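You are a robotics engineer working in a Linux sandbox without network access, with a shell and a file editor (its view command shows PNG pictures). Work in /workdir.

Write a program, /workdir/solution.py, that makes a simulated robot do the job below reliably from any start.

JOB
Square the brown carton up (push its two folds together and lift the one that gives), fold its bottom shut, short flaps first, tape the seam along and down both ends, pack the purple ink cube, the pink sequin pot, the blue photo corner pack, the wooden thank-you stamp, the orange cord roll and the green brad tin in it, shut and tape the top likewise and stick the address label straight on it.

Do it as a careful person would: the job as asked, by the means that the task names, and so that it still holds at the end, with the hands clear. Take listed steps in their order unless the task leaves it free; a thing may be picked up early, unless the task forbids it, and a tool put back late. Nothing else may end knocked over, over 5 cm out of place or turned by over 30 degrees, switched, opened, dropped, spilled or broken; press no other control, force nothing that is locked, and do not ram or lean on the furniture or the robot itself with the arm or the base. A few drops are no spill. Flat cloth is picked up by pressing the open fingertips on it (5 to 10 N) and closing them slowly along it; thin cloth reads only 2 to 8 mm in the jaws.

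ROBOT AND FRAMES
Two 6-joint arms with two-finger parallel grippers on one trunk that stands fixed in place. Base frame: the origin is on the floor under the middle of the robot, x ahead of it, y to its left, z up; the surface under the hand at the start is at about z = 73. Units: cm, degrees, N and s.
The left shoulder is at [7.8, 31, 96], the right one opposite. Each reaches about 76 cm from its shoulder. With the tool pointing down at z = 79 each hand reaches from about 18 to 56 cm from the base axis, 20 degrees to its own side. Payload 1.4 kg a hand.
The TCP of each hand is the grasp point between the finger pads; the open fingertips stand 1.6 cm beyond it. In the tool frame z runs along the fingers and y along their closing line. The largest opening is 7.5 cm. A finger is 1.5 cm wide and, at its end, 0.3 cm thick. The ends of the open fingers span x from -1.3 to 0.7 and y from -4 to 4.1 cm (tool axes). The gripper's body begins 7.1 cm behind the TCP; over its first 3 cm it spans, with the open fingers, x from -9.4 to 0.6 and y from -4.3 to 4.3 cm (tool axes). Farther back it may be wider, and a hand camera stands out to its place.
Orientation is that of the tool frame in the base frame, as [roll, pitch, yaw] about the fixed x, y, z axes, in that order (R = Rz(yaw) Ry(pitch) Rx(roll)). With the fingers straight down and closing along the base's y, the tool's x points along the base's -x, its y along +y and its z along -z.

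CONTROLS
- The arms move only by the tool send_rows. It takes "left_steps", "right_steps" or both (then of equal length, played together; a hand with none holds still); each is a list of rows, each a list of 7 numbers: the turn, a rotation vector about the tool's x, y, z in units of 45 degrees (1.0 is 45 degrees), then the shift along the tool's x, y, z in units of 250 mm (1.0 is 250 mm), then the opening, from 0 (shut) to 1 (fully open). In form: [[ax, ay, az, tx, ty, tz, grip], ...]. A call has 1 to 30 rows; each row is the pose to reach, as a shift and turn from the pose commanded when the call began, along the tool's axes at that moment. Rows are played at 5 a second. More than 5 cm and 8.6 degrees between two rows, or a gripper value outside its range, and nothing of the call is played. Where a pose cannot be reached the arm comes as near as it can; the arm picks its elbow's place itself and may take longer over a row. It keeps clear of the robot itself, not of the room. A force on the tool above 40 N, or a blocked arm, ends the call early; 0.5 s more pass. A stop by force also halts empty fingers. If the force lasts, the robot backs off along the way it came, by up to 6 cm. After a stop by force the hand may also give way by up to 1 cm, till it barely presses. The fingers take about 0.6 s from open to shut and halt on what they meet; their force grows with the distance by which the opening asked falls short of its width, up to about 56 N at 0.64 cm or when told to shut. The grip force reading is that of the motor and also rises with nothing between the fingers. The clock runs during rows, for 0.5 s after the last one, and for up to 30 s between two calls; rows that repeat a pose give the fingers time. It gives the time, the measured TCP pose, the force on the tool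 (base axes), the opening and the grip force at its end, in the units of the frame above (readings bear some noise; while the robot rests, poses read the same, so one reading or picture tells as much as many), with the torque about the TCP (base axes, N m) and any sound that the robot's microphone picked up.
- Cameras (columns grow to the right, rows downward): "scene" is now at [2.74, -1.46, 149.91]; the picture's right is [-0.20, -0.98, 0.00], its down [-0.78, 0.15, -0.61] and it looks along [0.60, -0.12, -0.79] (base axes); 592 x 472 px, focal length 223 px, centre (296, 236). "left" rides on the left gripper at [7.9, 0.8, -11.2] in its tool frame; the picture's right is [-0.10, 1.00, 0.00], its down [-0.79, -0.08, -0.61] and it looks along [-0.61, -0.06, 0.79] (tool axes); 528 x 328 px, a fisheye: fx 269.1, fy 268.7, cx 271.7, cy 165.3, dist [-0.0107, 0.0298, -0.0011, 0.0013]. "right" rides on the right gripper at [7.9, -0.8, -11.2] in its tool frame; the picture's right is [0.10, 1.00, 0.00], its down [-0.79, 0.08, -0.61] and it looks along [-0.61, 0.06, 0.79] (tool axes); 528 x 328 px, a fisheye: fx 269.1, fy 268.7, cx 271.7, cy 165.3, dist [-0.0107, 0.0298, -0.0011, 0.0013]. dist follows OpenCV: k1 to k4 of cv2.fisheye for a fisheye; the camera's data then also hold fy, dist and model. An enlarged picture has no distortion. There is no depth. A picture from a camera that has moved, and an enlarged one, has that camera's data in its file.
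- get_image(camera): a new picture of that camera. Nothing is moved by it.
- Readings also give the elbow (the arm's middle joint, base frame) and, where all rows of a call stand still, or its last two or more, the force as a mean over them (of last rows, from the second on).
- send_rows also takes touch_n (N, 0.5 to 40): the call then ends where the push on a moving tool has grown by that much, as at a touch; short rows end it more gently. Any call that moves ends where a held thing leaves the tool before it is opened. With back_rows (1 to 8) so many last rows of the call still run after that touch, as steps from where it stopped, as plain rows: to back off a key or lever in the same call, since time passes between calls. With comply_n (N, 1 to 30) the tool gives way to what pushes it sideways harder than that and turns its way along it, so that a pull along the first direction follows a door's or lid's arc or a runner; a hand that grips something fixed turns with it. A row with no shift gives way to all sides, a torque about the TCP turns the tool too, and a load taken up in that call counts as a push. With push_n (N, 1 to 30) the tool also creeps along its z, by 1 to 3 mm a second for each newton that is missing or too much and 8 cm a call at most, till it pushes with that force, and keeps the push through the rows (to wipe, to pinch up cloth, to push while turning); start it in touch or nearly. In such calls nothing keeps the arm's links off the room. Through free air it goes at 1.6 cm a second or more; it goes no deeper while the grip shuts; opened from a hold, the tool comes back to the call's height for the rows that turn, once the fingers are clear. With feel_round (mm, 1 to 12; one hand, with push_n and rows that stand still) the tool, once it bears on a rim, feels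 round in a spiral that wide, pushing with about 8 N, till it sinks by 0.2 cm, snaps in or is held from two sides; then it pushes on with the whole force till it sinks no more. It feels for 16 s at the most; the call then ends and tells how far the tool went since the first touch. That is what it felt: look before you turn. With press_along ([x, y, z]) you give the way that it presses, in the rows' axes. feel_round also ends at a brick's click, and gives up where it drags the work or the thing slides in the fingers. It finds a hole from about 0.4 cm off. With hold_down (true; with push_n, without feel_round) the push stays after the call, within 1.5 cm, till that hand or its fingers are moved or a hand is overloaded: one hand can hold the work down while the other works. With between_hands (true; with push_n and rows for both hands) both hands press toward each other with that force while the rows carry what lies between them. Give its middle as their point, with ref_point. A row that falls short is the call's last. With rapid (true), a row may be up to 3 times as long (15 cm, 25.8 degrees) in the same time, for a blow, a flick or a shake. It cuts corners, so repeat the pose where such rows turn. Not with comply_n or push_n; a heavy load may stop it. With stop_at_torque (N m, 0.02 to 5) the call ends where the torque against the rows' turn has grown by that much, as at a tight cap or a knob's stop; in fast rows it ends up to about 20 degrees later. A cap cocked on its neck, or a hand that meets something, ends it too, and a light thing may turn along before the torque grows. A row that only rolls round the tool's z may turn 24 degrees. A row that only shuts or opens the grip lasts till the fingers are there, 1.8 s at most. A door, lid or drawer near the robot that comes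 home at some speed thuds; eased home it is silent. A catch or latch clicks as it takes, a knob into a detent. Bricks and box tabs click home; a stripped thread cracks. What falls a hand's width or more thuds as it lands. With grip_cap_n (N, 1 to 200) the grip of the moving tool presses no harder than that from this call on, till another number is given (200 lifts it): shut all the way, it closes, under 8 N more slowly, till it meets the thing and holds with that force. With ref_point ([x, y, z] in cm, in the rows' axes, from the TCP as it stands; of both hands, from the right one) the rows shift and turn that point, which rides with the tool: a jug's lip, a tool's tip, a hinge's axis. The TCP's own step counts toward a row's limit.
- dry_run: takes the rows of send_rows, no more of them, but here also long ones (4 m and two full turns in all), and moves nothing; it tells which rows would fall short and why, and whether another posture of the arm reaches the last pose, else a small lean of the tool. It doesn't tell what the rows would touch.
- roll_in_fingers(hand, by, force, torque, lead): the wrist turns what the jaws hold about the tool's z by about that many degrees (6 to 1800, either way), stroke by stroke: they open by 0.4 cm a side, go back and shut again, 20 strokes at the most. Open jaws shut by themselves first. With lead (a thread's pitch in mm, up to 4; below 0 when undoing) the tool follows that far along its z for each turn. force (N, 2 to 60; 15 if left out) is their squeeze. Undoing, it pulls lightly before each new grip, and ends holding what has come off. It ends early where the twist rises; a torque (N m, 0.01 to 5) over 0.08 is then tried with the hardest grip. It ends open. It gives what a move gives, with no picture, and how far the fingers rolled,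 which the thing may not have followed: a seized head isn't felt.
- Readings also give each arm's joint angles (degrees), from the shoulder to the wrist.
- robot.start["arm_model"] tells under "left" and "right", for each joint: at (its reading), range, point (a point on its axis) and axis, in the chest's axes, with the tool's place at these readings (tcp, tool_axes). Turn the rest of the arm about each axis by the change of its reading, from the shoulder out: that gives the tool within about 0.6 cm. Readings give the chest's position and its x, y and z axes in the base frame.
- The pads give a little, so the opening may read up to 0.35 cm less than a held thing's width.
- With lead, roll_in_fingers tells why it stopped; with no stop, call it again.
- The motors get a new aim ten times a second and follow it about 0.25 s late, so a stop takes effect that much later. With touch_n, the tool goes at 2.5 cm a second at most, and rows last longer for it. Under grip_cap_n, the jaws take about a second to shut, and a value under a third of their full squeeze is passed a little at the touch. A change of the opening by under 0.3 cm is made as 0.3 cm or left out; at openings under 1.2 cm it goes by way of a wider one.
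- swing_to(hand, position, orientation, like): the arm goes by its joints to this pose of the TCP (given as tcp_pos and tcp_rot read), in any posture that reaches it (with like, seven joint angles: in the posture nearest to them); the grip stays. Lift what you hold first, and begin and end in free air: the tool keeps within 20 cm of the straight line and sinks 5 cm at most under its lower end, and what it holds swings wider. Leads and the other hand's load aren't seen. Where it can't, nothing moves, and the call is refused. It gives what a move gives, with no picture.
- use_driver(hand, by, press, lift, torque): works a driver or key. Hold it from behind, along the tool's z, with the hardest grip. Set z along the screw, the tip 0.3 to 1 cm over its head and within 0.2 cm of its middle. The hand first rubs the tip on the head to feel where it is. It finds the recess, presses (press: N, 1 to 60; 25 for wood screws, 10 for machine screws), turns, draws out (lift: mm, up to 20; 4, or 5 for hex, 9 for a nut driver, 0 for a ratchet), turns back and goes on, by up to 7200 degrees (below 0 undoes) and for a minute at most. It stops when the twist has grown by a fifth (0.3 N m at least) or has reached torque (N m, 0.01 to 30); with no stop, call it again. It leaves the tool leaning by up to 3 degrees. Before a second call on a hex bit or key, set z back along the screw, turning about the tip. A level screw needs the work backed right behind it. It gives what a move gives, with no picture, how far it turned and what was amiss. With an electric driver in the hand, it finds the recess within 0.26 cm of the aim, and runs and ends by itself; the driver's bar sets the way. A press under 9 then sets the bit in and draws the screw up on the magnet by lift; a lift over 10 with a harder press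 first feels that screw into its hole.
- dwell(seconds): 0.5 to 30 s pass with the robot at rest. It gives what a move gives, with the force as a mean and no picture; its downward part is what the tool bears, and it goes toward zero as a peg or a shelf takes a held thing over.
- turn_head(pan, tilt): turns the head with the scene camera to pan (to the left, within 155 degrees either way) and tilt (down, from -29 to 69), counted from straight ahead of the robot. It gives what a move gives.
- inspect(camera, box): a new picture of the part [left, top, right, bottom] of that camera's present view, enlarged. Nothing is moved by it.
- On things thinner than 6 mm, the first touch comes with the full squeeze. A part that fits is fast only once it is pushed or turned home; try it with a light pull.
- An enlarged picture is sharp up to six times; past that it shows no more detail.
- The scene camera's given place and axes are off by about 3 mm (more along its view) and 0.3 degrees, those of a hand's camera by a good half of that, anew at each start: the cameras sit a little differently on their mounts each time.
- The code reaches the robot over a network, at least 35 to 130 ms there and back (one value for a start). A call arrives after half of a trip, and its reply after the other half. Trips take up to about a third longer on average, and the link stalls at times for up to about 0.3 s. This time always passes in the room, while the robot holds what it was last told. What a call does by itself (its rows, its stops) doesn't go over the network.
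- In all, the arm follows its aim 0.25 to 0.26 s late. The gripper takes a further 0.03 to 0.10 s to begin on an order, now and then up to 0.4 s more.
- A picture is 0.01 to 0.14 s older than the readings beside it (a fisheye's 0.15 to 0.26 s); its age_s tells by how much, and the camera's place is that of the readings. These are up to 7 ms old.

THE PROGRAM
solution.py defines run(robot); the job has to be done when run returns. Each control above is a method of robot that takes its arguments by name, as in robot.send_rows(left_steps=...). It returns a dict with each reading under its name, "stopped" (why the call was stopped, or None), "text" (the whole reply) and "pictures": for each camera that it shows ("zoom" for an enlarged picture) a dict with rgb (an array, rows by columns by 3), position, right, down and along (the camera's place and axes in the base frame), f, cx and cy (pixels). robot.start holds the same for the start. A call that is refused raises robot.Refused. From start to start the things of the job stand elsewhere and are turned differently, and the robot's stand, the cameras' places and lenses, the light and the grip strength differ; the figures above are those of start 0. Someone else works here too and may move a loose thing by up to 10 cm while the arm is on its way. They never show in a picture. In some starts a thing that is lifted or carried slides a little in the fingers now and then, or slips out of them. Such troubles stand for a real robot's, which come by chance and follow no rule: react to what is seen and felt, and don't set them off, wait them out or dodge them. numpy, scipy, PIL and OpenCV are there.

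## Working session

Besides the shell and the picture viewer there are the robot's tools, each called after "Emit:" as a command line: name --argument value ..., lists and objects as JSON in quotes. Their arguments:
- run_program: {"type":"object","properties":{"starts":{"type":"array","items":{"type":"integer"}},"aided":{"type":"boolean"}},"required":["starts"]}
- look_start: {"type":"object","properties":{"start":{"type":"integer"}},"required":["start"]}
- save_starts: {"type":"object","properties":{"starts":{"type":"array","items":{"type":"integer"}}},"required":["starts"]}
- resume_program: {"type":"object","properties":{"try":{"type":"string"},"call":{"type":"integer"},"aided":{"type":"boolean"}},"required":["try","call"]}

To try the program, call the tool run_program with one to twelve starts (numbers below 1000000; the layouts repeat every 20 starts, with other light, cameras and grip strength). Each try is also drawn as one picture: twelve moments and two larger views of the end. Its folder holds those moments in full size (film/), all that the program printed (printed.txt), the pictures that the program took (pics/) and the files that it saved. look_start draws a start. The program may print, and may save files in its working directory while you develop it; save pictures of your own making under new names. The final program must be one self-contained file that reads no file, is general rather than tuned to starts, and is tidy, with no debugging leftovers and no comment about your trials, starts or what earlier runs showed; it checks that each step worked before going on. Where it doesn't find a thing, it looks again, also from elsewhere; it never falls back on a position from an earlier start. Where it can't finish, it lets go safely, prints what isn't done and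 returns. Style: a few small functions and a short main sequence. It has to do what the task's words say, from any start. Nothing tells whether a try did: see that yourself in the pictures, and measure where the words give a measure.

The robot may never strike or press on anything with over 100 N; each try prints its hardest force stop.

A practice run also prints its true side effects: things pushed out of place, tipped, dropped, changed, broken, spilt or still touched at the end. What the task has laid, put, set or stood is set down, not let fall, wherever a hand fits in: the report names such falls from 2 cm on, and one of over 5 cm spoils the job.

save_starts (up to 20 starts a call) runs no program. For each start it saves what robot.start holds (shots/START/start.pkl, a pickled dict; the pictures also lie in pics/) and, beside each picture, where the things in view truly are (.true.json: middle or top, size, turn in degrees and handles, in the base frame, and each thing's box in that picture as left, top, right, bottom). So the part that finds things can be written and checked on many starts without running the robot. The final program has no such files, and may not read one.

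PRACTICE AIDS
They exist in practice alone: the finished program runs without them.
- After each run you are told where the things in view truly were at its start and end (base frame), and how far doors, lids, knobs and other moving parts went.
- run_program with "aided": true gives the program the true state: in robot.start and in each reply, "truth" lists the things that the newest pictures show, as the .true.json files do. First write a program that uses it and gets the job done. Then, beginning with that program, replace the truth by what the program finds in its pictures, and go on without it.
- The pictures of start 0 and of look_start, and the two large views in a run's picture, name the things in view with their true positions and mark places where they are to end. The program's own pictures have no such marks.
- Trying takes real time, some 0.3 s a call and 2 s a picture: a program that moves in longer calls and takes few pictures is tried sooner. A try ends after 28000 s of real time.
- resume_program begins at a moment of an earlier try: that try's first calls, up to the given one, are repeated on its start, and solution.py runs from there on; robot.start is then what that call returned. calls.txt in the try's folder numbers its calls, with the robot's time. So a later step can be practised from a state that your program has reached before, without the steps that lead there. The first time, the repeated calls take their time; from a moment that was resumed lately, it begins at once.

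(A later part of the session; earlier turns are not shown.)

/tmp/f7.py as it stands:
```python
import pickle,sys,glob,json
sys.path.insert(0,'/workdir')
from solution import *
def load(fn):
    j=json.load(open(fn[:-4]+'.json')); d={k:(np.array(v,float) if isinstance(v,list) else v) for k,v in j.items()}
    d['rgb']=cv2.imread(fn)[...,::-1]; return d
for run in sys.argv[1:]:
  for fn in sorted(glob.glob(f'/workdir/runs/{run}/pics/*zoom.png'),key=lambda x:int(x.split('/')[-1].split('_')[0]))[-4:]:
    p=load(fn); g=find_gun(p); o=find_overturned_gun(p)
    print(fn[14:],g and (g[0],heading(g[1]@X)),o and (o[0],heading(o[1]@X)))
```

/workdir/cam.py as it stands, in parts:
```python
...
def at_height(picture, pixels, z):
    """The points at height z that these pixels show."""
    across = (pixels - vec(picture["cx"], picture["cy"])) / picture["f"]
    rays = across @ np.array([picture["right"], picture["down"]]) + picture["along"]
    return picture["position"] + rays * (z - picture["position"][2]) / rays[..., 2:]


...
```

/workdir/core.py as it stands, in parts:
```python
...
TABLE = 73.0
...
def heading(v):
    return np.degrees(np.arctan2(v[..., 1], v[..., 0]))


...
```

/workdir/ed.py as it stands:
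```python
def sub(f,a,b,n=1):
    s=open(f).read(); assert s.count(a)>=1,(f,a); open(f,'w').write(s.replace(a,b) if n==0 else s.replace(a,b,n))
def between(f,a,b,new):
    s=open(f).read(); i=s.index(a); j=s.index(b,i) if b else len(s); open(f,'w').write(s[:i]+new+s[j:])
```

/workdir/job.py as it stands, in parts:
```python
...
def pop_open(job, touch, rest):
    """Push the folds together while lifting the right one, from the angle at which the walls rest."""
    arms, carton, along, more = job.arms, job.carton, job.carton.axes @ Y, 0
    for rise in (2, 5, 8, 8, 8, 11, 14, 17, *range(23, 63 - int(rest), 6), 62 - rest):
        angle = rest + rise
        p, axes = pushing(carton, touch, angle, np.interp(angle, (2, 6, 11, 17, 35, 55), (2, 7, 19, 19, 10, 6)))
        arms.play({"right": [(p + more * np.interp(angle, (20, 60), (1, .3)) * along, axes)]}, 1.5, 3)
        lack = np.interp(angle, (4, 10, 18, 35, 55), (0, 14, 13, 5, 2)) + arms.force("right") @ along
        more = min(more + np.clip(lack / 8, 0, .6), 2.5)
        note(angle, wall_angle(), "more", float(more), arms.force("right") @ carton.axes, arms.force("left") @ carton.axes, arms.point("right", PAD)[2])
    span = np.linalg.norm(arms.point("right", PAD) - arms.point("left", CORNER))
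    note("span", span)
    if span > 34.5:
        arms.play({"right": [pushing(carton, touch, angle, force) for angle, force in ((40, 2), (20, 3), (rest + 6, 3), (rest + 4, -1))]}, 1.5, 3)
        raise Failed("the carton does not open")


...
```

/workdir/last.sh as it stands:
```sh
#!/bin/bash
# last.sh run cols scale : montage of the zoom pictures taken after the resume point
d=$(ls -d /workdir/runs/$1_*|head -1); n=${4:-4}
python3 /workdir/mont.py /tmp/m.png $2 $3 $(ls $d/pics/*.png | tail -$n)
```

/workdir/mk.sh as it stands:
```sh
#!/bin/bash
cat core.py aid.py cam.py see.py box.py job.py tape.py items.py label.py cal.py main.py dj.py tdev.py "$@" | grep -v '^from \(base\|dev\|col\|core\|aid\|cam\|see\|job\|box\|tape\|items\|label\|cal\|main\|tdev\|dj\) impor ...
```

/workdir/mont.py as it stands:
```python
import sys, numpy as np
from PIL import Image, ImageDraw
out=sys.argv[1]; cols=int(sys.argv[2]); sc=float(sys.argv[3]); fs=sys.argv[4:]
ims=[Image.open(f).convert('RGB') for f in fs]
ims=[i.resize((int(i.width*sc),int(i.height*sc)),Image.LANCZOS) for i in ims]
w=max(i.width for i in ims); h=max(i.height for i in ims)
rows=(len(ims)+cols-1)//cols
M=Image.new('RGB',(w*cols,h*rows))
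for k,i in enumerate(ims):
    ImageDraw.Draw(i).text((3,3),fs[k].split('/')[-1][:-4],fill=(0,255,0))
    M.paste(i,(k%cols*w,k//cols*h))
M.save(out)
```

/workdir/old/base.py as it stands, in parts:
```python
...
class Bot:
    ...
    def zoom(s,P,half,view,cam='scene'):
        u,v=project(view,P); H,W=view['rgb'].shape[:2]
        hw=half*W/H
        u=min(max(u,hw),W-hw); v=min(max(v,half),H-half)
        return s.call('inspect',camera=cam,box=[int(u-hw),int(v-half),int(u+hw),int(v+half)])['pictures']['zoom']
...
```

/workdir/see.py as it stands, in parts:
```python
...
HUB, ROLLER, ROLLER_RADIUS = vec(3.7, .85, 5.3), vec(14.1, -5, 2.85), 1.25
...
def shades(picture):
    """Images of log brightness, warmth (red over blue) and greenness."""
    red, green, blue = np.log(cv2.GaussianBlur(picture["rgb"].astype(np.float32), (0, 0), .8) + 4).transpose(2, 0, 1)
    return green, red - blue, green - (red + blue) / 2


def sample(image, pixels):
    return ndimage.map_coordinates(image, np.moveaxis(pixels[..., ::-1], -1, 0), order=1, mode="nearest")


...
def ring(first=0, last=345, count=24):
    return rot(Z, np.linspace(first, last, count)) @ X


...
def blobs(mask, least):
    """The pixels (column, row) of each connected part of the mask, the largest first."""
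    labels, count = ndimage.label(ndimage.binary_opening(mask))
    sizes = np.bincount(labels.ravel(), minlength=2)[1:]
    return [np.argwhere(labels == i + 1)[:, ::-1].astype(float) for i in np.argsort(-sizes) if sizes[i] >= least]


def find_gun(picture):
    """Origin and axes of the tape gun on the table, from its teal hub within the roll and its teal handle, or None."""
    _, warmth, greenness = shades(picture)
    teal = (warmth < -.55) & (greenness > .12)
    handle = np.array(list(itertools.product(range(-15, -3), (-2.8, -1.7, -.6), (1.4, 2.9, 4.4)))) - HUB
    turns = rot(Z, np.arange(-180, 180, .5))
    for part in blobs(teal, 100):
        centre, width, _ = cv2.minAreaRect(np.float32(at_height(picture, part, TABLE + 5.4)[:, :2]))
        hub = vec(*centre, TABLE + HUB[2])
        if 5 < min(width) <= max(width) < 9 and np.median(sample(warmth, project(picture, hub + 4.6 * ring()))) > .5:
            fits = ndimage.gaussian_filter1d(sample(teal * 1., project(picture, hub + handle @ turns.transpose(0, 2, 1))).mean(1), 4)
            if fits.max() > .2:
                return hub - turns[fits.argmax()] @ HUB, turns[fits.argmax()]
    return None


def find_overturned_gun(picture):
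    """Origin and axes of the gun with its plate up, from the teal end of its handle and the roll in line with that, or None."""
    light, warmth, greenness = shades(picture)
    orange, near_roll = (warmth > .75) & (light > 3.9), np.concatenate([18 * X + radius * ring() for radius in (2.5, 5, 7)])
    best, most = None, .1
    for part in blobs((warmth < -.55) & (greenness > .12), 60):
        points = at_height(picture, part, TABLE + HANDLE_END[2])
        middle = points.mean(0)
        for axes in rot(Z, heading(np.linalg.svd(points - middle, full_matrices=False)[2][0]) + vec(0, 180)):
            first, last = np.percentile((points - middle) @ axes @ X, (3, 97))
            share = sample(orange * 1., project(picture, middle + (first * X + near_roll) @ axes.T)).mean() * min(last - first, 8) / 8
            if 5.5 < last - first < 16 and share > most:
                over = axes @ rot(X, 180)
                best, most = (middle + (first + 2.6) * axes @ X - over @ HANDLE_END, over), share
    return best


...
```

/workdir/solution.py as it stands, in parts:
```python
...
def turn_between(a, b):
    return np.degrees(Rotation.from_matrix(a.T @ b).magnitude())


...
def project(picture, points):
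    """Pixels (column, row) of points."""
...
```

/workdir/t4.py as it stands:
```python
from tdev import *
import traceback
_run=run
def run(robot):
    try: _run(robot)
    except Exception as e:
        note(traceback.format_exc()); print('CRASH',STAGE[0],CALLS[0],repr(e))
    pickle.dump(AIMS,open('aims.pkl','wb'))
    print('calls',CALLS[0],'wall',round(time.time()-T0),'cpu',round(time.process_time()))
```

Emit:
run_program --starts '[47,49,40,46]' --aided true

```text
start 47: the program ran to its end; ended at 420 s after 193 calls; force stops 0; side effects: none; picture: runs/110_start47/film.png
truly, at the start (base frame, cm): brown carton middle [49.3, -18.8, 73.2], turned -110.0 degrees; purple ink cube middle [41.9, 9.0, 74.6], turned 87.0 degrees; brown carton inside top [45.1, -17.3, 80.8], turned -110.0 degrees; pink sequin pot middle [41.8, 16.6, 74.8], turned 92.0 degrees; blue photo corner pack middle [41.7, 24.2, 74.7], turned 88.0 degrees; wooden thank-you stamp middle [34.3, 9.0, 74.7], turned 93.0 degrees; orange cord roll middle [34.2, 16.6, 74.9], turned 89.0 degrees; green brad tin middle [34.1, 24.2, 74.5], turned 94.0 degrees; address label middle [57.9, 13.2, 80.5], turned -80.0 degrees; window handle middle [39.4, 52.9, 110.7], turned to 0.0 degrees (shut 0.0, open 90.0); brown carton left bottom flap middle [42.5, -12.6, 73.8], turned to 0.0 degrees (shut 90.0, open 0.0); brown carton front bottom flap middle [41.0, -15.8, 73.2], turned to 0.0 degrees (shut 90.0, open 0.0); brown carton back bottom flap middle [35.9, -29.9, 74.1], turned to 0.0 degrees (shut 90.0, open 0.0); brown carton left wall middle [50.5, -15.5, 73.8], turned to 2.0 degrees (shut 90.0, open 0.0); brown carton right bottom flap middle [35.0, -33.3, 73.4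], turned to -0.0 degrees (shut 90.0, open 0.0); brown carton back wall middle [44.2, -32.9, 74.1], turned to 178.0 degrees (shut 90.0, open 0.0)
truly, at the end (base frame, cm): brown carton middle [49.3, -20.5, 73.2], turned -96.0 degrees; purple ink cube middle [41.9, 9.0, 74.6], turned 87.0 degrees; brown carton inside top [44.8, -20.1, 80.8], turned -96.0 degrees; pink sequin pot middle [41.8, 16.6, 74.8], turned 92.0 degrees; blue photo corner pack middle [41.7, 24.2, 74.7], turned 88.0 degrees; wooden thank-you stamp middle [34.3, 9.0, 74.7], turned 93.0 degrees; orange cord roll middle [34.2, 16.6, 74.9], turned 89.0 degrees; green brad tin middle [34.1, 24.2, 74.5], turned 94.0 degrees; address label middle [57.9, 13.2, 80.5], turned -80.0 degrees; teal tape gun middle [35.2, -63.4, 75.9], turned 24.0 degrees; supplies tray middle [38.0, 16.6, 73.5], turned 91.0 degrees; brown carton right bottom flap middle [39.8, -30.4, 80.8], turned to 0.0 degrees (shut 90.0, open 0.0); brown carton back bottom flap middle [40.5, -18.9, 88.5], turned to 0.1 degrees (shut 90.0, open 0.0); brown carton right wall middle [48.2, -31.3, 80.9], turned to 92.8 degrees (shut 90.0, open 0.0)
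truly, parts that move: window handle turns from 0 (shut) to 90 (open) degrees: 0 at the start, 0 to 0 on the way, 0 at the end; brown carton left bottom flap turns from 90 (shut) to 0 (open) degrees: 0 at the start, 0 to 0 on the way, -0 at the end; brown carton front bottom flap turns from 90 (shut) to 0 (open) degrees: 0 at the start, 0 to 0 on the way, 0 at the end; brown carton back bottom flap turns from 90 (shut) to 0 (open) degrees: 0 at the start, 0 to 0.1 on the way, 0.1 at the end; brown carton left wall turns from 90 (shut) to 0 (open) degrees: 2 at the start, 2 to 135 on the way, 92.8 at the end; brown carton right bottom flap turns from 90 (shut) to 0 (open) degrees: -0 at the start, -0 to -0 on the way, 0 at the end; brown carton back wall turns from 90 (shut) to 0 (open) degrees: 178 at the start, 45 to 178 on the way, 87.2 at the end; brown carton left top flap turns from 90 (shut) to 0 (open) degrees: 0 at the start, 0 to 0 on the way, -0 at the end
gun [35.2, -63.4, 75.9] yaw 24.0 tilt 0 z [73.0, 78.8]
tries 1 wall 92.8

start 49: the program ran to its end; ended at 501 s after 228 calls; force stops 0; side effects: none; picture: runs/110_start49/film.png
truly, at the start (base frame, cm): purple ink cube middle [40.5, 21.8, 74.6], turned -109.0 degrees; brown carton inside top [51.0, -12.3, 80.8], turned -112.0 degrees; pink sequin pot middle [38.5, 14.4, 74.8], turned -104.0 degrees; blue photo corner pack middle [36.5, 7.1, 74.7], turned -108.0 degrees; wooden thank-you stamp middle [47.8, 19.8, 74.7], turned -103.0 degrees; orange cord roll middle [45.8, 12.5, 74.9], turned -107.0 degrees; green brad tin middle [43.9, 5.1, 74.5], turned -102.0 degrees; address label middle [59.1, 7.6, 80.5], turned -95.0 degrees; brown carton front bottom flap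 middle [46.9, -10.7, 73.2], turned to 0.0 degrees (shut 90.0, open 0.0); supplies tray middle [42.2, 13.4, 73.5], turned -105.0 degrees; brown carton back bottom flap middle [41.3, -24.6, 74.1], turned to 0.0 degrees (shut 90.0, open 0.0); brown carton left bottom flap middle [48.6, -7.6, 73.8], turned to 0.0 degrees (shut 90.0, open 0.0); brown carton right bottom flap middle [40.4, -28.0, 73.4], turned to -0.0 degrees (shut 90.0, open 0.0); brown carton left wall middle [56.5, -10.8, 73.8], turned to 2.0 degrees (shut 90.0, open 0.0); brown carton back wall middle [49.5, -27.9, 74.1], turned to 178.0 degrees (shut 90.0, open 0.0); label feeder middle [61.7, 7.3, 76.7], turned -95.0 degrees
truly, at the end (base frame, cm): brown carton middle [51.0, -21.4, 73.2], turned -91.0 degrees; purple ink cube middle [40.5, 21.8, 74.6], turned -109.0 degrees; brown carton inside top [46.5, -21.3, 80.8], turned -91.0 degrees; pink sequin pot middle [38.5, 14.4, 74.8], turned -104.0 degrees; blue photo corner pack middle [36.5, 7.1, 74.7], turned -108.0 degrees; wooden thank-you stamp middle [47.8, 19.8, 74.7], turned -103.0 degrees; orange cord roll middle [45.8, 12.5, 74.9], turned -107.0 degrees; green brad tin middle [43.9, 5.1, 74.5], turned -102.0 degrees; address label middle [59.1, 7.6, 80.5], turned -95.0 degrees; brown carton right bottom flap middle [42.3, -32.0, 80.8], turned to 0.0 degrees (shut 90.0, open 0.0); teal tape gun middle [38.9, -64.2, 75.9], turned 24.0 degrees; supplies tray middle [42.2, 13.4, 73.5], turned -105.0 degrees; brown carton back bottom flap middle [42.1, -20.4, 88.5], turned to 0.0 degrees (shut 90.0, open 0.0); brown carton right wall middle [50.7, -32.2, 80.9], turned to 92.8 degrees (shut 90.0, open 0.0)
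truly, parts that move: brown carton front bottom flap turns from 90 (shut) to 0 (open) degrees: 0 at the start, 0 to 0 on the way, 0 at the end; brown carton back bottom flap turns from 90 (shut) to 0 (open) degrees: 0 at the start, 0 to 0 on the way, 0 at the end; brown carton left bottom flap turns from 90 (shut) to 0 (open) degrees: 0 at the start, 0 to 0 on the way, -0 at the end; brown carton right bottom flap turns from 90 (shut) to 0 (open) degrees: -0 at the start, -0 to -0 on the way, 0 at the end; brown carton left wall turns from 90 (shut) to 0 (open) degrees: 2 at the start, 2 to 135.1 on the way, 92.8 at the end; brown carton back wall turns from 90 (shut) to 0 (open) degrees: 178 at the start, 45 to 178 on the way, 87.2 at the end; window handle turns from 0 (shut) to 90 (open) degrees: 0 at the start, 0 to 0 on the way, 0 at the end; brown carton left top flap turns from 90 (shut) to 0 (open) degrees: 0 at the start, 0 to 0 on the way, -0 at the end
gun [38.9, -64.2, 75.9] yaw 24.0 tilt 0 z [73.0, 78.8]
tries 1 wall 92.8

start 40: the program ran to its end; ended at 295 s after 124 calls; force stops 0; side effects: none; picture: runs/110_start40/film.png
truly, at the start (base frame, cm): brown carton middle [55.8, -20.5, 73.2], turned -85.0 degrees; purple ink cube middle [56.6, 5.8, 74.6], turned 105.0 degrees; brown carton inside top [51.3, -20.8, 80.8], turned -85.0 degrees; pink sequin pot middle [54.1, 13.0, 74.8], turned 110.0 degrees; blue photo corner pack middle [51.7, 20.2, 74.7], turned 106.0 degrees; wooden thank-you stamp middle [49.4, 3.4, 74.7], turned 111.0 degrees; orange cord roll middle [46.9, 10.5, 74.9], turned 107.0 degrees; green brad tin middle [44.5, 17.7, 74.5], turned 112.0 degrees; address label middle [68.8, 4.6, 80.5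], turned -105.0 degrees; window handle middle [49.4, 47.9, 110.7], turned to 0.0 degrees (shut 0.0, open 90.0); brown carton left bottom flap middle [47.0, -17.7, 73.8], turned to 0.0 degrees (shut 90.0, open 0.0); brown carton front bottom flap middle [46.9, -21.2, 73.2], turned to 0.0 degrees (shut 90.0, open 0.0); brown carton left wall middle [55.5, -17.0, 73.8], turned to 2.0 degrees (shut 90.0, open 0.0); brown carton back bottom flap middle [48.2, -36.1, 74.1], turned to 0.0 degrees (shut 90.0, open 0.0); brown carton back wall middle [57.1, -35.4, 74.1], turned to 178.0 degrees (shut 90.0, open 0.0); brown carton left top flap middle [64.0, -16.2, 73.8], turned to 0.0 degrees (shut 90.0, open 0.0)
truly, at the end (base frame, cm): brown carton middle [55.8, -20.5, 73.2], turned -85.0 degrees; purple ink cube middle [56.6, 5.8, 74.6], turned 105.0 degrees; brown carton inside top [51.3, -20.8, 80.8], turned -85.0 degrees; pink sequin pot middle [54.1, 13.0, 74.8], turned 110.0 degrees; blue photo corner pack middle [51.7, 20.2, 74.7], turned 106.0 degrees; wooden thank-you stamp middle [49.4, 3.4, 74.7], turned 111.0 degrees; orange cord roll middle [46.9, 10.5, 74.9], turned 107.0 degrees; green brad tin middle [44.5, 17.7, 74.5], turned 112.0 degrees; address label middle [68.8, 4.6, 80.5], turned -105.0 degrees; window handle middle [49.4, 47.9, 110.7], turned to 0.0 degrees (shut 0.0, open 90.0); teal tape gun middle [43.9, -66.9, 75.7], turned 11.0 degrees
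truly, parts that move: window handle turns from 0 (shut) to 90 (open) degrees: 0 at the start, 0 to 0 on the way, 0 at the end; brown carton left bottom flap turns from 90 (shut) to 0 (open) degrees: 0 at the start, 0 to 0 on the way, 0 at the end; brown carton front bottom flap turns from 90 (shut) to 0 (open) degrees: 0 at the start, 0 to 0 on the way, 0 at the end; brown carton left wall turns from 90 (shut) to 0 (open) degrees: 2 at the start, 2 to 2 on the way, 2 at the end; brown carton back bottom flap turns from 90 (shut) to 0 (open) degrees: 0 at the start, 0 to 0 on the way, 0 at the end; brown carton back wall turns from 90 (shut) to 0 (open) degrees: 178 at the start, 178 to 178 on the way, 178 at the end; brown carton left top flap turns from 90 (shut) to 0 (open) degrees: 0 at the start, 0 to 0 on the way, 0 at the end; brown carton front top flap turns from 90 (shut) to 0 (open) degrees: 0 at the start, 0 to 0 on the way, 0 at the end
CRASH recover 124 Failed('the tape gun is not in view')

start 46: the program ran to its end; ended at 490 s after 217 calls; force stops 0; side effects: none; picture: runs/110_start46/film.png
truly, at the start (base frame, cm): brown carton middle [35.4, -14.5, 73.2], turned -78.0 degrees; purple ink cube middle [29.2, 24.3, 74.6], turned -94.0 degrees; brown carton inside top [31.0, -15.4, 80.8], turned -78.0 degrees; pink sequin pot middle [29.1, 16.7, 74.8], turned -89.0 degrees; blue photo corner pack middle [29.1, 9.1, 74.7], turned -93.0 degrees; wooden thank-you stamp middle [36.8, 24.2, 74.7], turned -88.0 degrees; orange cord roll middle [36.7, 16.6, 74.9], turned -92.0 degrees; green brad tin middle [36.7, 9.0, 74.5], turned -87.0 degrees; address label middle [49.2, 12.6, 80.5], turned -90.0 degrees; supplies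 tray middle [32.9, 16.7, 73.5], turned -90.0 degrees; brown carton left bottom flap middle [26.4, -12.8, 73.8], turned to 0.0 degrees (shut 90.0, open 0.0); brown carton left wall middle [34.7, -11.0, 73.8], turned to 2.0 degrees (shut 90.0, open 0.0); brown carton front bottom flap middle [26.7, -16.3, 73.2], turned to 0.0 degrees (shut 90.0, open 0.0); label feeder middle [51.8, 12.6, 76.7], turned -90.0 degrees; brown carton left top flap middle [43.0, -9.3, 73.8], turned to 0.0 degrees (shut 90.0, open 0.0); brown carton front top flap middle [44.1, -12.6, 73.2], turned to 0.0 degrees (shut 90.0, open 0.0)
truly, at the end (base frame, cm): brown carton middle [41.4, -20.4, 73.2], turned -89.0 degrees; purple ink cube middle [29.2, 24.3, 74.6], turned -94.0 degrees; brown carton inside top [37.0, -20.5, 80.8], turned -89.0 degrees; pink sequin pot middle [29.1, 16.7, 74.8], turned -89.0 degrees; blue photo corner pack middle [29.1, 9.1, 74.7], turned -93.0 degrees; wooden thank-you stamp middle [36.8, 24.2, 74.7], turned -88.0 degrees; orange cord roll middle [36.7, 16.6, 74.9], turned -92.0 degrees; green brad tin middle [36.7, 9.0, 74.5], turned -87.0 degrees; address label middle [49.2, 12.6, 80.5], turned -90.0 degrees; brown carton right bottom flap middle [33.1, -31.4, 80.8], turned to 0.0 degrees (shut 90.0, open 0.0); teal tape gun middle [27.8, -62.8, 75.9], turned 24.0 degrees; supplies tray middle [32.9, 16.7, 73.5], turned -90.0 degrees; brown carton back bottom flap middle [32.5, -19.8, 88.5], turned to 0.0 degrees (shut 90.0, open 0.0); brown carton right wall middle [41.6, -31.2, 80.9], turned to 92.7 degrees (shut 90.0, open 0.0); brown carton back wall middle [41.4, -19.7, 88.5], turned to 87.3 degrees (shut 90.0, open 0.0); brown carton front bottom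 flap middle [32.5, -20.6, 73.2], turned to 0.0 degrees (shut 90.0, open 0.0)
truly, parts that move: brown carton left bottom flap turns from 90 (shut) to 0 (open) degrees: 0 at the start, 0 to 0 on the way, -0 at the end; brown carton left wall turns from 90 (shut) to 0 (open) degrees: 2 at the start, 2 to 135 on the way, 92.7 at the end; brown carton front bottom flap turns from 90 (shut) to 0 (open) degrees: 0 at the start, 0 to 0 on the way, 0 at the end; brown carton left top flap turns from 90 (shut) to 0 (open) degrees: 0 at the start, 0 to 0 on the way, -0 at the end; brown carton front top flap turns from 90 (shut) to 0 (open) degrees: 0 at the start, 0 to 0 on the way, 0 at the end; window handle turns from 0 (shut) to 90 (open) degrees: 0 at the start, 0 to 0 on the way, 0 at the end; brown carton back bottom flap turns from 90 (shut) to 0 (open) degrees: 0 at the start, 0 to 0 on the way, 0 at the end; brown carton back wall turns from 90 (shut) to 0 (open) degrees: 178 at the start, 45 to 178 on the way, 87.3 at the end
gun [27.8, -62.8, 75.9] yaw 24.0 tilt 0 z [73.0, 78.8]
tries 1 wall 92.7
```

```bash
cd /workdir; for s in 47 49 40 46; do echo "--- $s"; sed -n '/==== flip/,$p' runs/110_start$s/log.txt | grep -v "touch \| lean \|meet\|^.....  C\|confirm" | cut -c1-170 | head -52; done
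```

```text
--- 47
[108] ==== flip wall 413 cpu 15
[109] easiest right (180, 0, 0, 0, 40, 0, 12, -54) margin 18.0 gap 4.8
[109] easiest right (-30, 20, 0) margin 15.0 gap 6.8
[114] end 2.2 [34.5, -63.6, 75.9] yaw 25.0 tilt 0 z [73.0, 78.8]
[115] lift 2.2 [-0.4 -0.4 -2.5] [38.7, -58.1, 82.9] yaw 25.0 tilt 33 z [71.6, 94.2]
[116] STOPPED stopped in row 16 (right hand): the held thing left the tool; the commanded pose is now the measured one
[116] lift 1.2 [ 0.  -0.4 -0.4] [40.1, -60.7, 77.3] yaw -42.0 tilt 2 z [73.8, 80.9]
[119] laid [38.5, -62.9, 75.9] yaw -29.0 tilt 0 z [73.0, 78.8]
[120] ==== recover wall 466 cpu 18
[121] easiest right (0, (18, 0), 0) margin 32.0 gap 5.1
[124] gun 2.2 [ 1.5 -0.3  2.9] [38.5, -62.8, 75.9] yaw -30.0 tilt 0 z [73.0, 78.8] [ 38.9 -63.1  73. ] -29.0
[134] carton (0, 0) [ 49.6 -19.1] -19.7 skew 2.1 fit [91. 91.] moved [-0.2  0.1  0.1] err [ 0.3 -0.3  0.3]
[134] ==== pop wall 519 cpu 19
[134] ==== square_up wall 519 cpu 19
[134] easiest left (0, 35, 30) margin 46.0 gap 2.4
[134] easiest right (0, 20, 20) margin 51.0 gap 3.4
[138] carton (0, 0) [ 49.8 -19.2] -19.8 skew 1.4 fit [87.] moved [ 0.1 -0.1 -0.2] err [ 0.5 -0.4  0.2]
[158] 4 2.0 more 0.0 [ 2.  -4.1 -1.5] [-5.7  4.6  6.8] 74.6
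[159] 7 2.0 more 0.0 [ 1.5 -7.3 -0.8] [-4.1  5.4  6. ] 75.3
[160] 10 10.2 more 0.3 [  0.1 -11.4   0. ] [-2.6  8.7  8.2] 76.2
[161] 10 10.9 more 0.5 [ -0.4 -12.6   0.3] [-2.9  9.3  9.4] 76.3
[162] 10 10.8 more 0.6 [  0.4 -13.5   1.3] [-2.8  9.   8.4] 76.3
[163] 13 13.7 more 0.6 [ -0.4 -13.4   0.5] [-2.2  9.7  8.2] 77.1
[164] 16 16.8 more 0.6 [ -0.7 -15.2   1.1] [-2.2 11.   8.8] 77.9
[165] 19 19.9 more 0.6 [ -0.4 -14.4   2.1] [-2.2 10.3  7.4] 78.6
[166] 25 25.9 more 0.6 [ -1.9 -11.5   2.5] [-2.   9.7  7.1] 80.0
[167] 31 32.3 more 0.6 [-0.1 -8.3  1.2] [-2.9  9.5  8. ] 81.5
[168] 37 37.6 more 0.6 [-0.2 -4.6 -0.4] [-2.9  9.4  9.1] 82.7
[169] 43 43.1 more 0.6 [-0.2 -3.5 -0.9] [-2.6  9.8  7.9] 84.1
[170] 49 46.9 more 0.7 [ 0.  -2.8  0. ] [-2.5  9.   8.2] 85.1
[171] 55 50.2 more 0.7 [ 1.  -4.8  0.2] [-2.1  8.7  7.7] 86.1
[172] 61 57.7 more 0.7 [-0.3 -2.3 -0.4] [-2.7  9.6  8.5] 86.9
[173] 62 58.4 more 0.7 [-0.6 -2.1 -0.3] [-1.8 10.2  8.1] 87.1
[173] span 32.2
[175] 98 r [ 48.5 -30.   88.5] err [ 0.1 -0.8 -0.1] rerr [-2.5 -0.5  0.1] F [-2.2 -2.8 -0.4] o 7.5
[179] press r [ 48.6 -29.7  87.8] err [ 0.2 -0.5  0.2] rerr [-1.5 -0.3 -0.1] F [-1.3 -2.3  4.9] o 7.5
[193] carton (1, 0) [ 50.2 -20.3] -5.6 skew 2.2 fit [74. 75. 26. 43.] moved [0.6 2.2 4.4] err [0.9 0.2 0.4]
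--- 49
[108] ==== flip wall 416 cpu 16
[109] easiest right (0, 0, 0, 0, 40, 0, 12, -54) margin 14.0 gap 4.8
[109] easiest right (-15, 20, 5) margin 16.0 gap 6.6
[113] end 2.2 [39.1, -64.3, 75.9] yaw 25.0 tilt 0 z [73.0, 78.8]
[114] lift 2.3 [-0.2 -0.2 -2.7] [43.6, -59.1, 83.2] yaw 22.0 tilt 34 z [71.8, 94.6]
[115] lift 2.2 [-1.5  1.1 -4.8] [44.2, -51.9, 91.1] yaw 27.0 tilt 86 z [75.5, 106.6]
[118] over 2.2 [-0.4 -0.6 -4.4] [33.0, -63.5, 87.9] yaw 11.0 tilt 138 z [75.5, 100.4]
[119] low 2.2 [0.  0.  1.6] [38.5, -62.1, 76.3] yaw 10.0 tilt 176 z [72.3, 80.2]
[122] laid [38.9, -62.3, 75.7] yaw 10.0 tilt 174 z [71.1, 80.2]
[123] ==== recover wall 497 cpu 19
[126] easiest right (0, 0, 0, 0, 40, 0, 12, -54) margin 32.0 gap 5.1
[126] easiest right (-15, 20, 5) margin 16.0 gap 6.6
[130] end 2.3 [38.9, -62.1, 75.7] yaw 5.0 tilt 175 z [71.2, 80.1]
[131] lift 2.2 [ 0.3 -0.1 -2.9] [43.2, -58.9, 82.4] yaw 7.0 tilt 150 z [72.2, 92.7]
[132] lift 2.2 [-0.5  2.3 -5.1] [46.1, -55.4, 90.9] yaw 9.0 tilt 109 z [75.3, 106.4]
[135] over 2.2 [ 1.  -0.7 -3.1] [32.1, -60.5, 87.3] yaw 10.0 tilt 55 z [73.1, 101.6]
[136] low 2.2 [-0.9  0.3  1.5] [38.4, -59.8, 77.5] yaw 10.0 tilt 7 z [72.7, 82.2]
[139] laid [38.3, -59.7, 75.9] yaw 9.0 tilt 0 z [73.0, 78.8]
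[141] easiest right (0, (18, 0), 0) margin 32.0 gap 5.1
[146] gun 2.2 [0.  2.  1.5] [38.4, -59.4, 75.9] yaw 8.0 tilt 0 z [73.0, 78.8] [ 37.4 -59.   73. ] 8.0
[156] carton (0, 0) [ 54.  -13.5] -21.2 skew 0.8 fit [93. 93.] moved [-0.   0.  -0.2] err [-1.2  0.5  0.8]
[156] ==== pop wall 632 cpu 22
[156] ==== square_up wall 632 cpu 22
[156] easiest left (-8, 42, 90) margin 21.0 gap 1.3
[156] TIGHT way left 1.0 23
[159] carton (0, 0) [ 54.2 -13.6] -21.5 skew 0.0 fit [76.] moved [ 0.2 -0.1 -0.4] err [-1.   0.4  0.5]
[169] carton (0, 0) [ 51.5 -20.2] -21.0 skew 0.7 fit [74. 74.] moved [0.2 0.1 0.2] err [-1.2  0.5  1. ]
[169] easiest left (2, 35, 40) margin 25.0 gap 1.4
[169] easiest right (0, 20, 20) margin 52.0 gap 3.4
[172] carton (0, 0) [ 51.5 -20.2] -21.2 skew 0.7 fit [88.] moved [-0.   0.  -0.2] err [-1.2  0.5  0.8]
[193] 4 2.0 more 0.0 [-1.  -3.4 -0.5] [-4.7  3.3  4.9] 74.4
[194] 7 2.0 more 0.0 [ 1.5 -6.7 -1.2] [-3.1  4.5  4.1] 75.1
[195] 10 2.4 more 0.6 [-2.7 -9.8  0.6] [-2.1  8.6  5.4] 76.2
[196] 10 2.8 more 1.1 [ 0.2 -9.9 -0.6] [-1.3  8.4  5.3] 76.2
[197] 10 5.9 more 1.4 [  0.8 -11.3  -0.4] [-0.5  8.7  3.9] 76.2
[198] 13 13.8 more 1.7 [ -0.7 -11.5   1.4] [-0.5  9.7  3.8] 77.0
[199] 16 16.9 more 1.7 [ -2.2 -13.7   0.1] [-0.8  9.6  4.3] 77.8
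[200] 19 20.1 more 1.9 [ -2.  -10.5   1.5] [-0.7  9.3  4.2] 78.6
[201] 25 26.2 more 2.0 [-0.2 -8.9  0.6] [-1.3  9.7  4.8] 80.0
[202] 31 32.2 more 2.3 [-1.3 -4.8 -0.9] [-2.   8.6  5.4] 81.4
[203] 37 34.8 more 2.3 [ 0.5 -5.4  0.1] [-0.8 10.   4.5] 82.8
[204] 43 36.6 more 2.3 [-0.4 -4.5 -0.3] [-1.2  8.   5.1] 83.8
[205] 49 39.3 more 2.3 [-0.2 -3.6  0.4] [-0.   9.3  4.7] 84.9
[206] 55 43.0 more 2.3 [-1.  -3.2  0.4] [-0.1  8.3  4.2] 85.9
[207] 61 51.3 more 2.3 [ 0.6 -4.   0.3] [-1.3  8.4  5.5] 86.7
[208] 62 54.4 more 2.3 [ 0.1 -2.7  0. ] [-0.8  8.2  4.3] 86.9
[208] span 32.6
[210] 98 r [ 49.8 -29.7  88.5] err [ 0.1 -0.7 -0.1] rerr [-2.2 -0.3 -0.2] F [-0.5 -2.8  0.8] o 7.5
[214] press r [ 49.8 -29.5  87.6] err [ 0.1 -0.5  0. ] rerr [-1.7 -0.3 -0.2] F [ 0.1 -2.3  3.3] o 7.5
[228] carton (1, 0) [ 50.1 -20.6] -2.2 skew 2.9 fit [83. 84. 32. 47.] moved [-0.9  1.9  7.8] err [-0.9  0.8 -1.2]
--- 40
[105] ==== flip wall 413 cpu 15
[106] easiest right (0, 0, 0, 0, 40, 0, 12, -46) margin 18.0 gap 4.8
[106] easiest right (-15, 20, 0) margin 7.0 gap 6.6
[110] end 2.2 [43.6, -64.0, 75.9] yaw 23.0 tilt 0 z [73.0, 78.8]
[111] lift 2.2 [ 0.3 -1.  -3.3] [47.2, -56.2, 82.3] yaw 22.0 tilt 28 z [72.3, 92.3]
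[112] lift 2.2 [ 2.4 -2.2 -3.2] [48.1, -43.9, 90.4] yaw 26.0 tilt 79 z [74.8, 106.1]
[115] over 2.2 [-0.9  1.  -3. ] [39.0, -68.1, 88.3] yaw 11.0 tilt 132 z [74.9, 101.8]
[116] low 2.2 [0.1 0.6 0.4] [44.2, -66.9, 77.5] yaw 10.0 tilt 171 z [72.2, 82.8]
[119] laid [43.9, -66.9, 75.7] yaw 11.0 tilt 174 z [71.1, 80.2]
[120] ==== recover wall 498 cpu 18
[124] Traceback (most recent call last):
  File "solution.py", line 2085, in run
    stage('recover'); move_gun(job,job.gun_stand)
                      ~~~~~~~~^^^^^^^^^^^^^^^^^^^
  File "solution.py", line 1285, in move_gun
    origin, axes = job.locate_gun()
                   ~~~~~~~~~~~~~~^^
  File "solution.py", line 758, in locate_gun
    raise Failed("the tape gun is not in view")
<run_path>.Failed: the tape gun is not in view

--- 46
[104] ==== flip wall 401 cpu 15
[105] easiest right (0, 0, 0, -45, 25, 0, 12, -54) margin 20.0 gap 4.8
[105] easiest right (-30, 20, 0) margin 20.0 gap 7.1
[109] end 2.2 [28.0, -63.0, 75.9] yaw 26.0 tilt 0 z [73.0, 78.8]
[110] lift 2.2 [ 0.2 -0.2 -3.2] [33.5, -59.3, 83.5] yaw 13.0 tilt 34 z [72.6, 94.5]
[111] lift 2.2 [ 0.3  0.  -5.4] [35.2, -52.5, 91.3] yaw -13.0 tilt 82 z [75.7, 107.0]
[114] over 2.2 [ 0.8  0.7 -4.3] [19.6, -65.2, 86.5] yaw -3.0 tilt 131 z [72.9, 100.2]
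[115] low 2.2 [-1.3  1.5  3.4] [26.3, -65.8, 76.2] yaw -5.0 tilt 177 z [72.4, 80.0]
[116] STOPPED stopped in row 6 (right hand): the force on the tool changed by as much as was asked; the commanded pose now lies on the row's line, as far along as the too
[118] laid [26.5, -65.9, 75.7] yaw -5.0 tilt 175 z [71.3, 80.0]
[120] ==== recover wall 487 cpu 17
[123] easiest right (0, 0, 0, 0, 25, 0, 12, -54) margin 25.0 gap 4.8
[123] easiest right (-30, 20, 0) margin 20.0 gap 7.1
[127] end 3.9 [27.1, -66.2, 75.7] yaw -5.0 tilt 175 z [71.4, 80.0]
[128] STOPPED stopped in row 3 (right hand): the held thing left the tool; the commanded pose is now the measured one
[128] lift 2.2 [-0.8  1.3  0.4] [27.4, -65.6, 75.7] yaw -17.0 tilt 176 z [71.6, 79.8]
[129] lift 2.2 [ 0.6 -0.1 -5.6] [32.2, -55.1, 94.5] yaw -17.0 tilt 117 z [79.3, 109.6]
[132] over 2.2 [ 0.9  2.5 -5.1] [19.8, -62.4, 90.1] yaw -4.0 tilt 62 z [75.2, 105.0]
[133] low 2.2 [-4.9  2.  14.3] [28.0, -64.3, 81.2] yaw -7.0 tilt 25 z [71.5, 90.8]
[136] laid [25.7, -63.6, 75.9] yaw -4.0 tilt 0 z [73.0, 78.8]
[139] easiest right (0, (18, 0), 0) margin 23.0 gap 5.1
[142] gun 2.2 [0.4 1.3 1.4] [25.9, -63.1, 75.9] yaw -6.0 tilt 0 z [73.0, 78.8] [ 25.9 -64.2  73. ] -5.5
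[152] carton (0, 0) [ 35.3 -15. ] 12.3 skew 2.5 fit [91. 91.] moved [ 0. -0. -0.] err [-0.1 -0.5  0.3]
[152] ==== pop wall 618 cpu 20
[152] ==== square_up wall 618 cpu 20
[152] easiest left (8, 10, 0) margin 51.0 gap 2.9
[154] carton (0, 0) [ 35.3 -15. ] 12.5 skew 3.1 fit [83.] moved [-0.1  0.1  0.2] err [-0.1 -0.5  0.5]
[164] carton (0, 0) [ 37.  -21.8] 13.3 skew 2.3 fit [74. 74.] moved [0.1 0.4 1. ] err [ 0.  -0.7  0.3]
[164] easiest left (0, 35, 20) margin 46.0 gap 2.4
[164] easiest right (0, 20, 20) margin 35.0 gap 3.4
[167] carton (0, 0) [ 36.9 -21.7] 13.3 skew 3.0 fit [91.] moved [-0.1  0.1 -0. ] err [-0.1 -0.6  0.3]
[185] 4 2.0 more 0.0 [ 0.1 -4.7 -0.1] [-3.4 13.7 15.8] 74.6
[186] 7 2.5 more 0.0 [  1.  -10.4  -0.6] [-3.  13.9 17.3] 75.2
[187] 10 10.0 more 0.0 [ -0.9 -15.8   0.5] [-3.6 13.8 17. ] 76.0
[188] 10 10.0 more 0.0 [  0.3 -15.7   1.1] [-3.5 13.8 18.1] 76.0
[189] 10 10.0 more 0.0 [ -0.9 -16.2   0.8] [-2.8 13.1 17. ] 76.0
[190] 13 13.1 more 0.0 [ -0.5 -18.8   1.2] [-2.7 14.5 17.5] 76.7
[191] 16 15.7 more 0.0 [ -0.  -18.2   2.5] [-2.7 13.8 16.9] 77.3
[192] 19 18.9 more 0.0 [ -0.7 -16.3   2.7] [-3.4 13.3 17.1] 78.2
[193] 25 25.0 more 0.0 [ -0.3 -13.7   4.5] [-2.9 11.9 15.9] 79.7
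[194] 31 31.4 more 0.0 [  0.7 -12.2   3.7] [-3.3 12.1 14.5] 81.2
[195] 37 37.5 more 0.0 [ 0.3 -9.7  3. ] [-2.2 10.4 14.2] 82.5
[196] 43 43.7 more 0.0 [ 1.1 -7.7  2.7] [-2.1 11.6 13.1] 83.8
[197] 49 49.9 more 0.0 [ 0.3 -6.8  3.1] [-2.4 11.1 14.9] 84.9
[198] 55 57.3 more 0.0 [ 1.5 -6.   2.4] [-1.7 11.6 14.2] 86.0
[199] 61 64.3 more 0.0 [ 2.5 -6.3  3.8] [-3.4 10.9 14. ] 86.8
[200] 62 65.5 more 0.0 [ 0.4 -5.2  4.2] [-3.6 11.  14.5] 86.9
[200] span 31.5
[202] 98 r [ 41.9 -30.6  88.3] err [ 0.3 -0.8 -0.2] rerr [-2.5 -0.9  0.3] F [ 1.  -3.9  0.2] o 7.5
[204] press r [ 42.  -30.4  88.2] err [ 0.3 -0.7  0.1] rerr [-2.  -1.   0.1] F [ 0.4 -3.   7.3] o 7.5
[217] carton (1, 0) [ 41.7 -20.5] 1.6 skew 3.6 fit [85. 85. 19. 40.] moved [-0.3  2.   1.6] err [ 0.3 -0.1  0.6]
```

```bash
cd /workdir && ./last.sh 110_start40 4 .8 4 2>/dev/null || true; ls runs/110_start40/pics | tail -8; f=$(ls runs/110_start40/pics/*zoom.png | sort -V | tail -2); python3 mont.py /tmp/m.png 2 1.2 $f
```

```text
151_zoom.json
151_zoom.png
152_zoom.json
152_zoom.png
153_zoom.json
153_zoom.png
154_zoom.json
154_zoom.png
```

View /tmp/m.png

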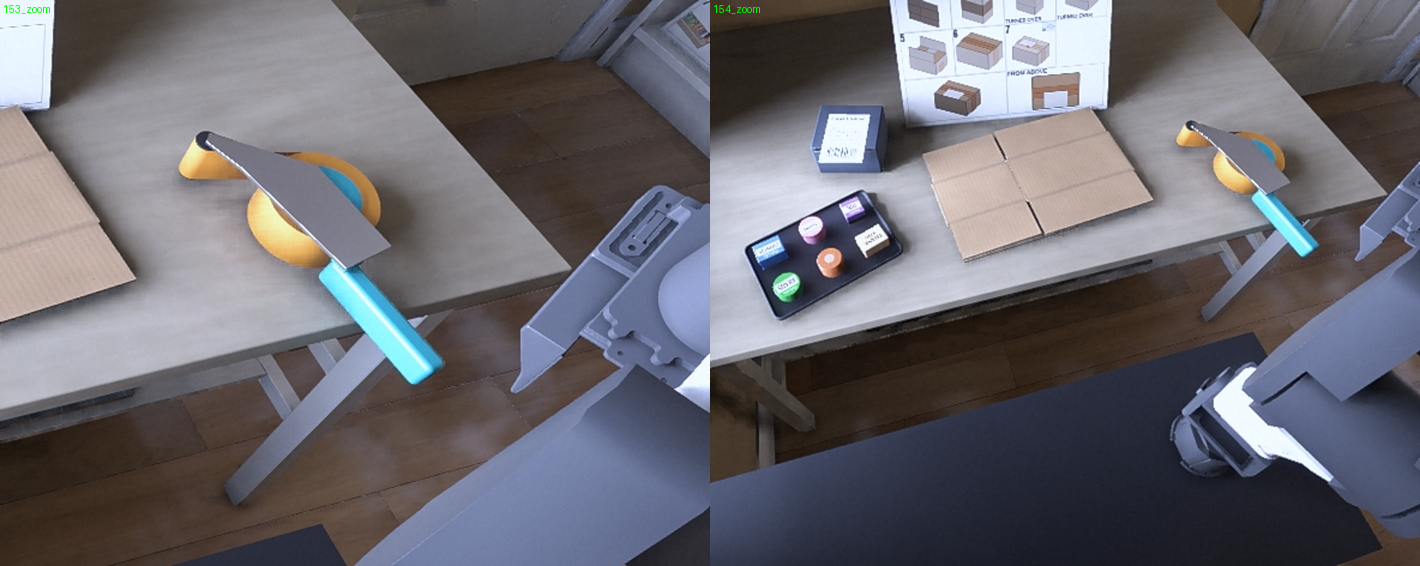

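```bash
cd /tmp; cat > f8.py <<'E'
exec(open('f7.py').read().split('for run')[0])
p=load('/workdir/runs/110_start40/pics/153_zoom.png'); l,w,g=shades(p)
for x,y in ((315,265),(300,250),(325,275),(305,275),(290,158),(215,180),(235,205),(305,165),(250,400),(450,130)): print((x,y),p['rgb'][y,x],l[y,x].round(2),w[y,x].round(2),g[y,x].round(2))
for part in blobs((w<-.55)&(g>.12),60):
    pts=at_height(p,part,TABLE+2.8); m=pts.mean(0); v=np.linalg.svd(pts-m,full_matrices=False)[2][0]; print(len(part),m,heading(v),np.percentile((pts-m)@v,(3,97)))
E
python3 f8.py
```

```text
(315, 265) [179 246 251] 5.53 -0.31 0.14
(300, 250) [161 250 255] 5.53 -0.43 0.2
(325, 275) [208 255 255] 5.55 -0.22 0.1
(305, 275) [147 250 255] 5.5 -0.56 0.24
(290, 158) [ 50 134 168] 4.93 -1.16 0.36
(215, 180) [241 224 152] 5.43 0.45 0.15
(235, 205) [241 201 123] 5.33 0.65 0.15
(305, 165) [157 112  61] 4.75 0.9 0.12
(250, 400) [87 69 59] 4.3 0.38 -0.03
(450, 130) [63 52 46] 4.03 0.28 -0.02
2657 [ 34.23 -65.99  75.8 ] -173.193540672239 [-6.24  5.81]
384 [ 49.89 -72.12  75.8 ] -175.0246141625002 [-2.47  2.52]
```

```bash
cd /workdir && python3 - <<'E'
from ed import *
sub('see.py','def find_gun(picture):','''def gun_colours(picture):
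    """Where the picture is teal, like the gun's hub and handle, and where orange, like its tape; strong light pales both."""
    light, warmth, greenness = shades(picture)
    vivid = np.interp(light, (5.1, 5.5), (1, .45))
    return (warmth < -.55 * vivid) & (greenness > .12 * vivid) & (greenness < .55), (warmth > .55 * vivid) & (greenness > .04)


def find_gun(picture):''')
sub('see.py','''    _, warmth, greenness = shades(picture)
    teal = (warmth < -.55) & (greenness > .12)
''','''    teal, orange = gun_colours(picture)
''')
sub('see.py','np.median(sample(warmth, project(picture, hub + 4.6 * ring()))) > .5','sample(orange * 1., project(picture, hub + 4.6 * ring())).mean() > .45')
sub('see.py','''    light, warmth, greenness = shades(picture)
    orange, near_roll = (warmth > .75) & (light > 3.9), np.concatenate([18 * X + radius * ring() for radius in (2.5, 5, 7)])
    best, most = None, .1
    for part in blobs((warmth < -.55) & (greenness > .12), 60):
''','''    teal, orange = gun_colours(picture)
    best, most, near_roll = None, .13, np.concatenate([18 * X + radius * ring() for radius in (2.5, 5, 7)])
    for part in blobs(teal, 60):
''')
sub('job.py','(0, 14, 13, 5, 2)','(0, 14, 13, 7, 4)')
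sub('job.py','0, .6), 2.5)','0, .6), 3)')
E
cp solution.py /tmp/oldsol.py; ./mk.sh t4.py; cd /tmp; cat > f9.py <<'E'
exec(open('f7.py').read().split('for run')[0])
import oldsol
from multiprocessing import Pool
def f(fn):
    p=load(fn)
    if p['position'][2]<140: return
    a,b=oldsol.find_gun(p),find_gun(p)
    if bool(a)!=bool(b): return fn[14:],'DIFF',a and a[0],b and b[0]
    if a:
        teal,orange=gun_colours(p); hub=b[0]+b[1]@HUB
        return fn[14:],'ok',np.linalg.norm(a[0]-b[0]),turn_between(a[1],b[1]),sample(orange*1.,project(p,hub+4.6*ring())).mean()
fs=[]
for d in sorted(glob.glob('/workdir/runs/09[7-9]*')+glob.glob('/workdir/runs/1*')):
    z=sorted(glob.glob(d+'/pics/*zoom.png'),key=lambda x:int(x.split('/')[-1].split('_')[0])); fs+=z[:1]+z[-3:]+z[len(z)//4::12]
R=[r for r in Pool(2).map(f,fs) if r]
for r in R:
    if r[1]=='DIFF' or r[2]>.5 or r[3]>2.5 or r[4]<.7: print(r)
print(len(R))
E
time python3 f9.py; python3 f7.py 110_start40 109_start44
```

```text
('097_start5/pics/079_zoom.png', 'DIFF', array([ 47.79, -54.95,  73.  ]), None)
('101_start1/pics/446_zoom.png', 'ok', np.float64(0.0), np.float64(0.0), np.float64(0.6072292001755258))
('101_start1/pics/449_zoom.png', 'ok', np.float64(0.0), np.float64(0.0), np.float64(0.5009749128058317))
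('101_start1/pics/450_zoom.png', 'ok', np.float64(0.0), np.float64(0.0), np.float64(0.6320646887964173))
('101_start1/pics/320_zoom.png', 'ok', np.float64(0.0), np.float64(0.0), np.float64(0.5021440036713392))
('101_start16/pics/632_zoom.png', 'DIFF', array([ 35.06, -43.95,  73.  ]), None)
('101_start5/pics/440_zoom.png', 'ok', np.float64(0.0), np.float64(0.0), np.float64(0.6206767538487379))
('103_start1/pics/285_zoom.png', 'DIFF', array([ 33.93, -64.25,  73.  ]), None)
('105_start20/pics/263_zoom.png', 'ok', np.float64(0.0), np.float64(0.0), np.float64(0.563206844389317))
('107_start40/pics/007_zoom.png', 'ok', np.float64(0.3973743398981917), np.float64(6.000000000000001), np.float64(1.0))
('109_start55/pics/007_zoom.png', 'ok', np.float64(0.3311915269227704), np.float64(4.999999999999997), np.float64(0.9981510699288325))
('110_start40/pics/007_zoom.png', 'ok', np.float64(0.3973743398981917), np.float64(6.000000000000001), np.float64(0.9823412418281435))
186
110_start40/pics/151_zoom.png None (array([ 44.24, -66.47,  78.6 ]), np.float64(6.417555227347975))
110_start40/pics/152_zoom.png None (array([ 44.33, -66.49,  78.6 ]), np.float64(6.375348421929232))
110_start40/pics/153_zoom.png None (array([ 44.23, -66.47,  78.6 ]), np.float64(6.392664017252855))
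110_start40/pics/154_zoom.png None (array([ 44.33, -66.48,  78.6 ]), np.float64(6.414939832145735))
109_start44/pics/712_zoom.png None (array([ 44.52, -70.92,  78.6 ]), np.float64(146.129630876991))
109_start44/pics/713_zoom.png None (array([ 44.43, -70.95,  78.6 ]), np.float64(146.62462975333696))
109_start44/pics/714_zoom.png None (array([ 44.52, -70.92,  78.6 ]), np.float64(146.14620575644628))
109_start44/pics/715_zoom.png None (array([ 44.44, -70.93,  78.6 ]), np.float64(146.54184592143574))
real	0m7.190s
user	0m10.746s
sys	0m2.500s
```

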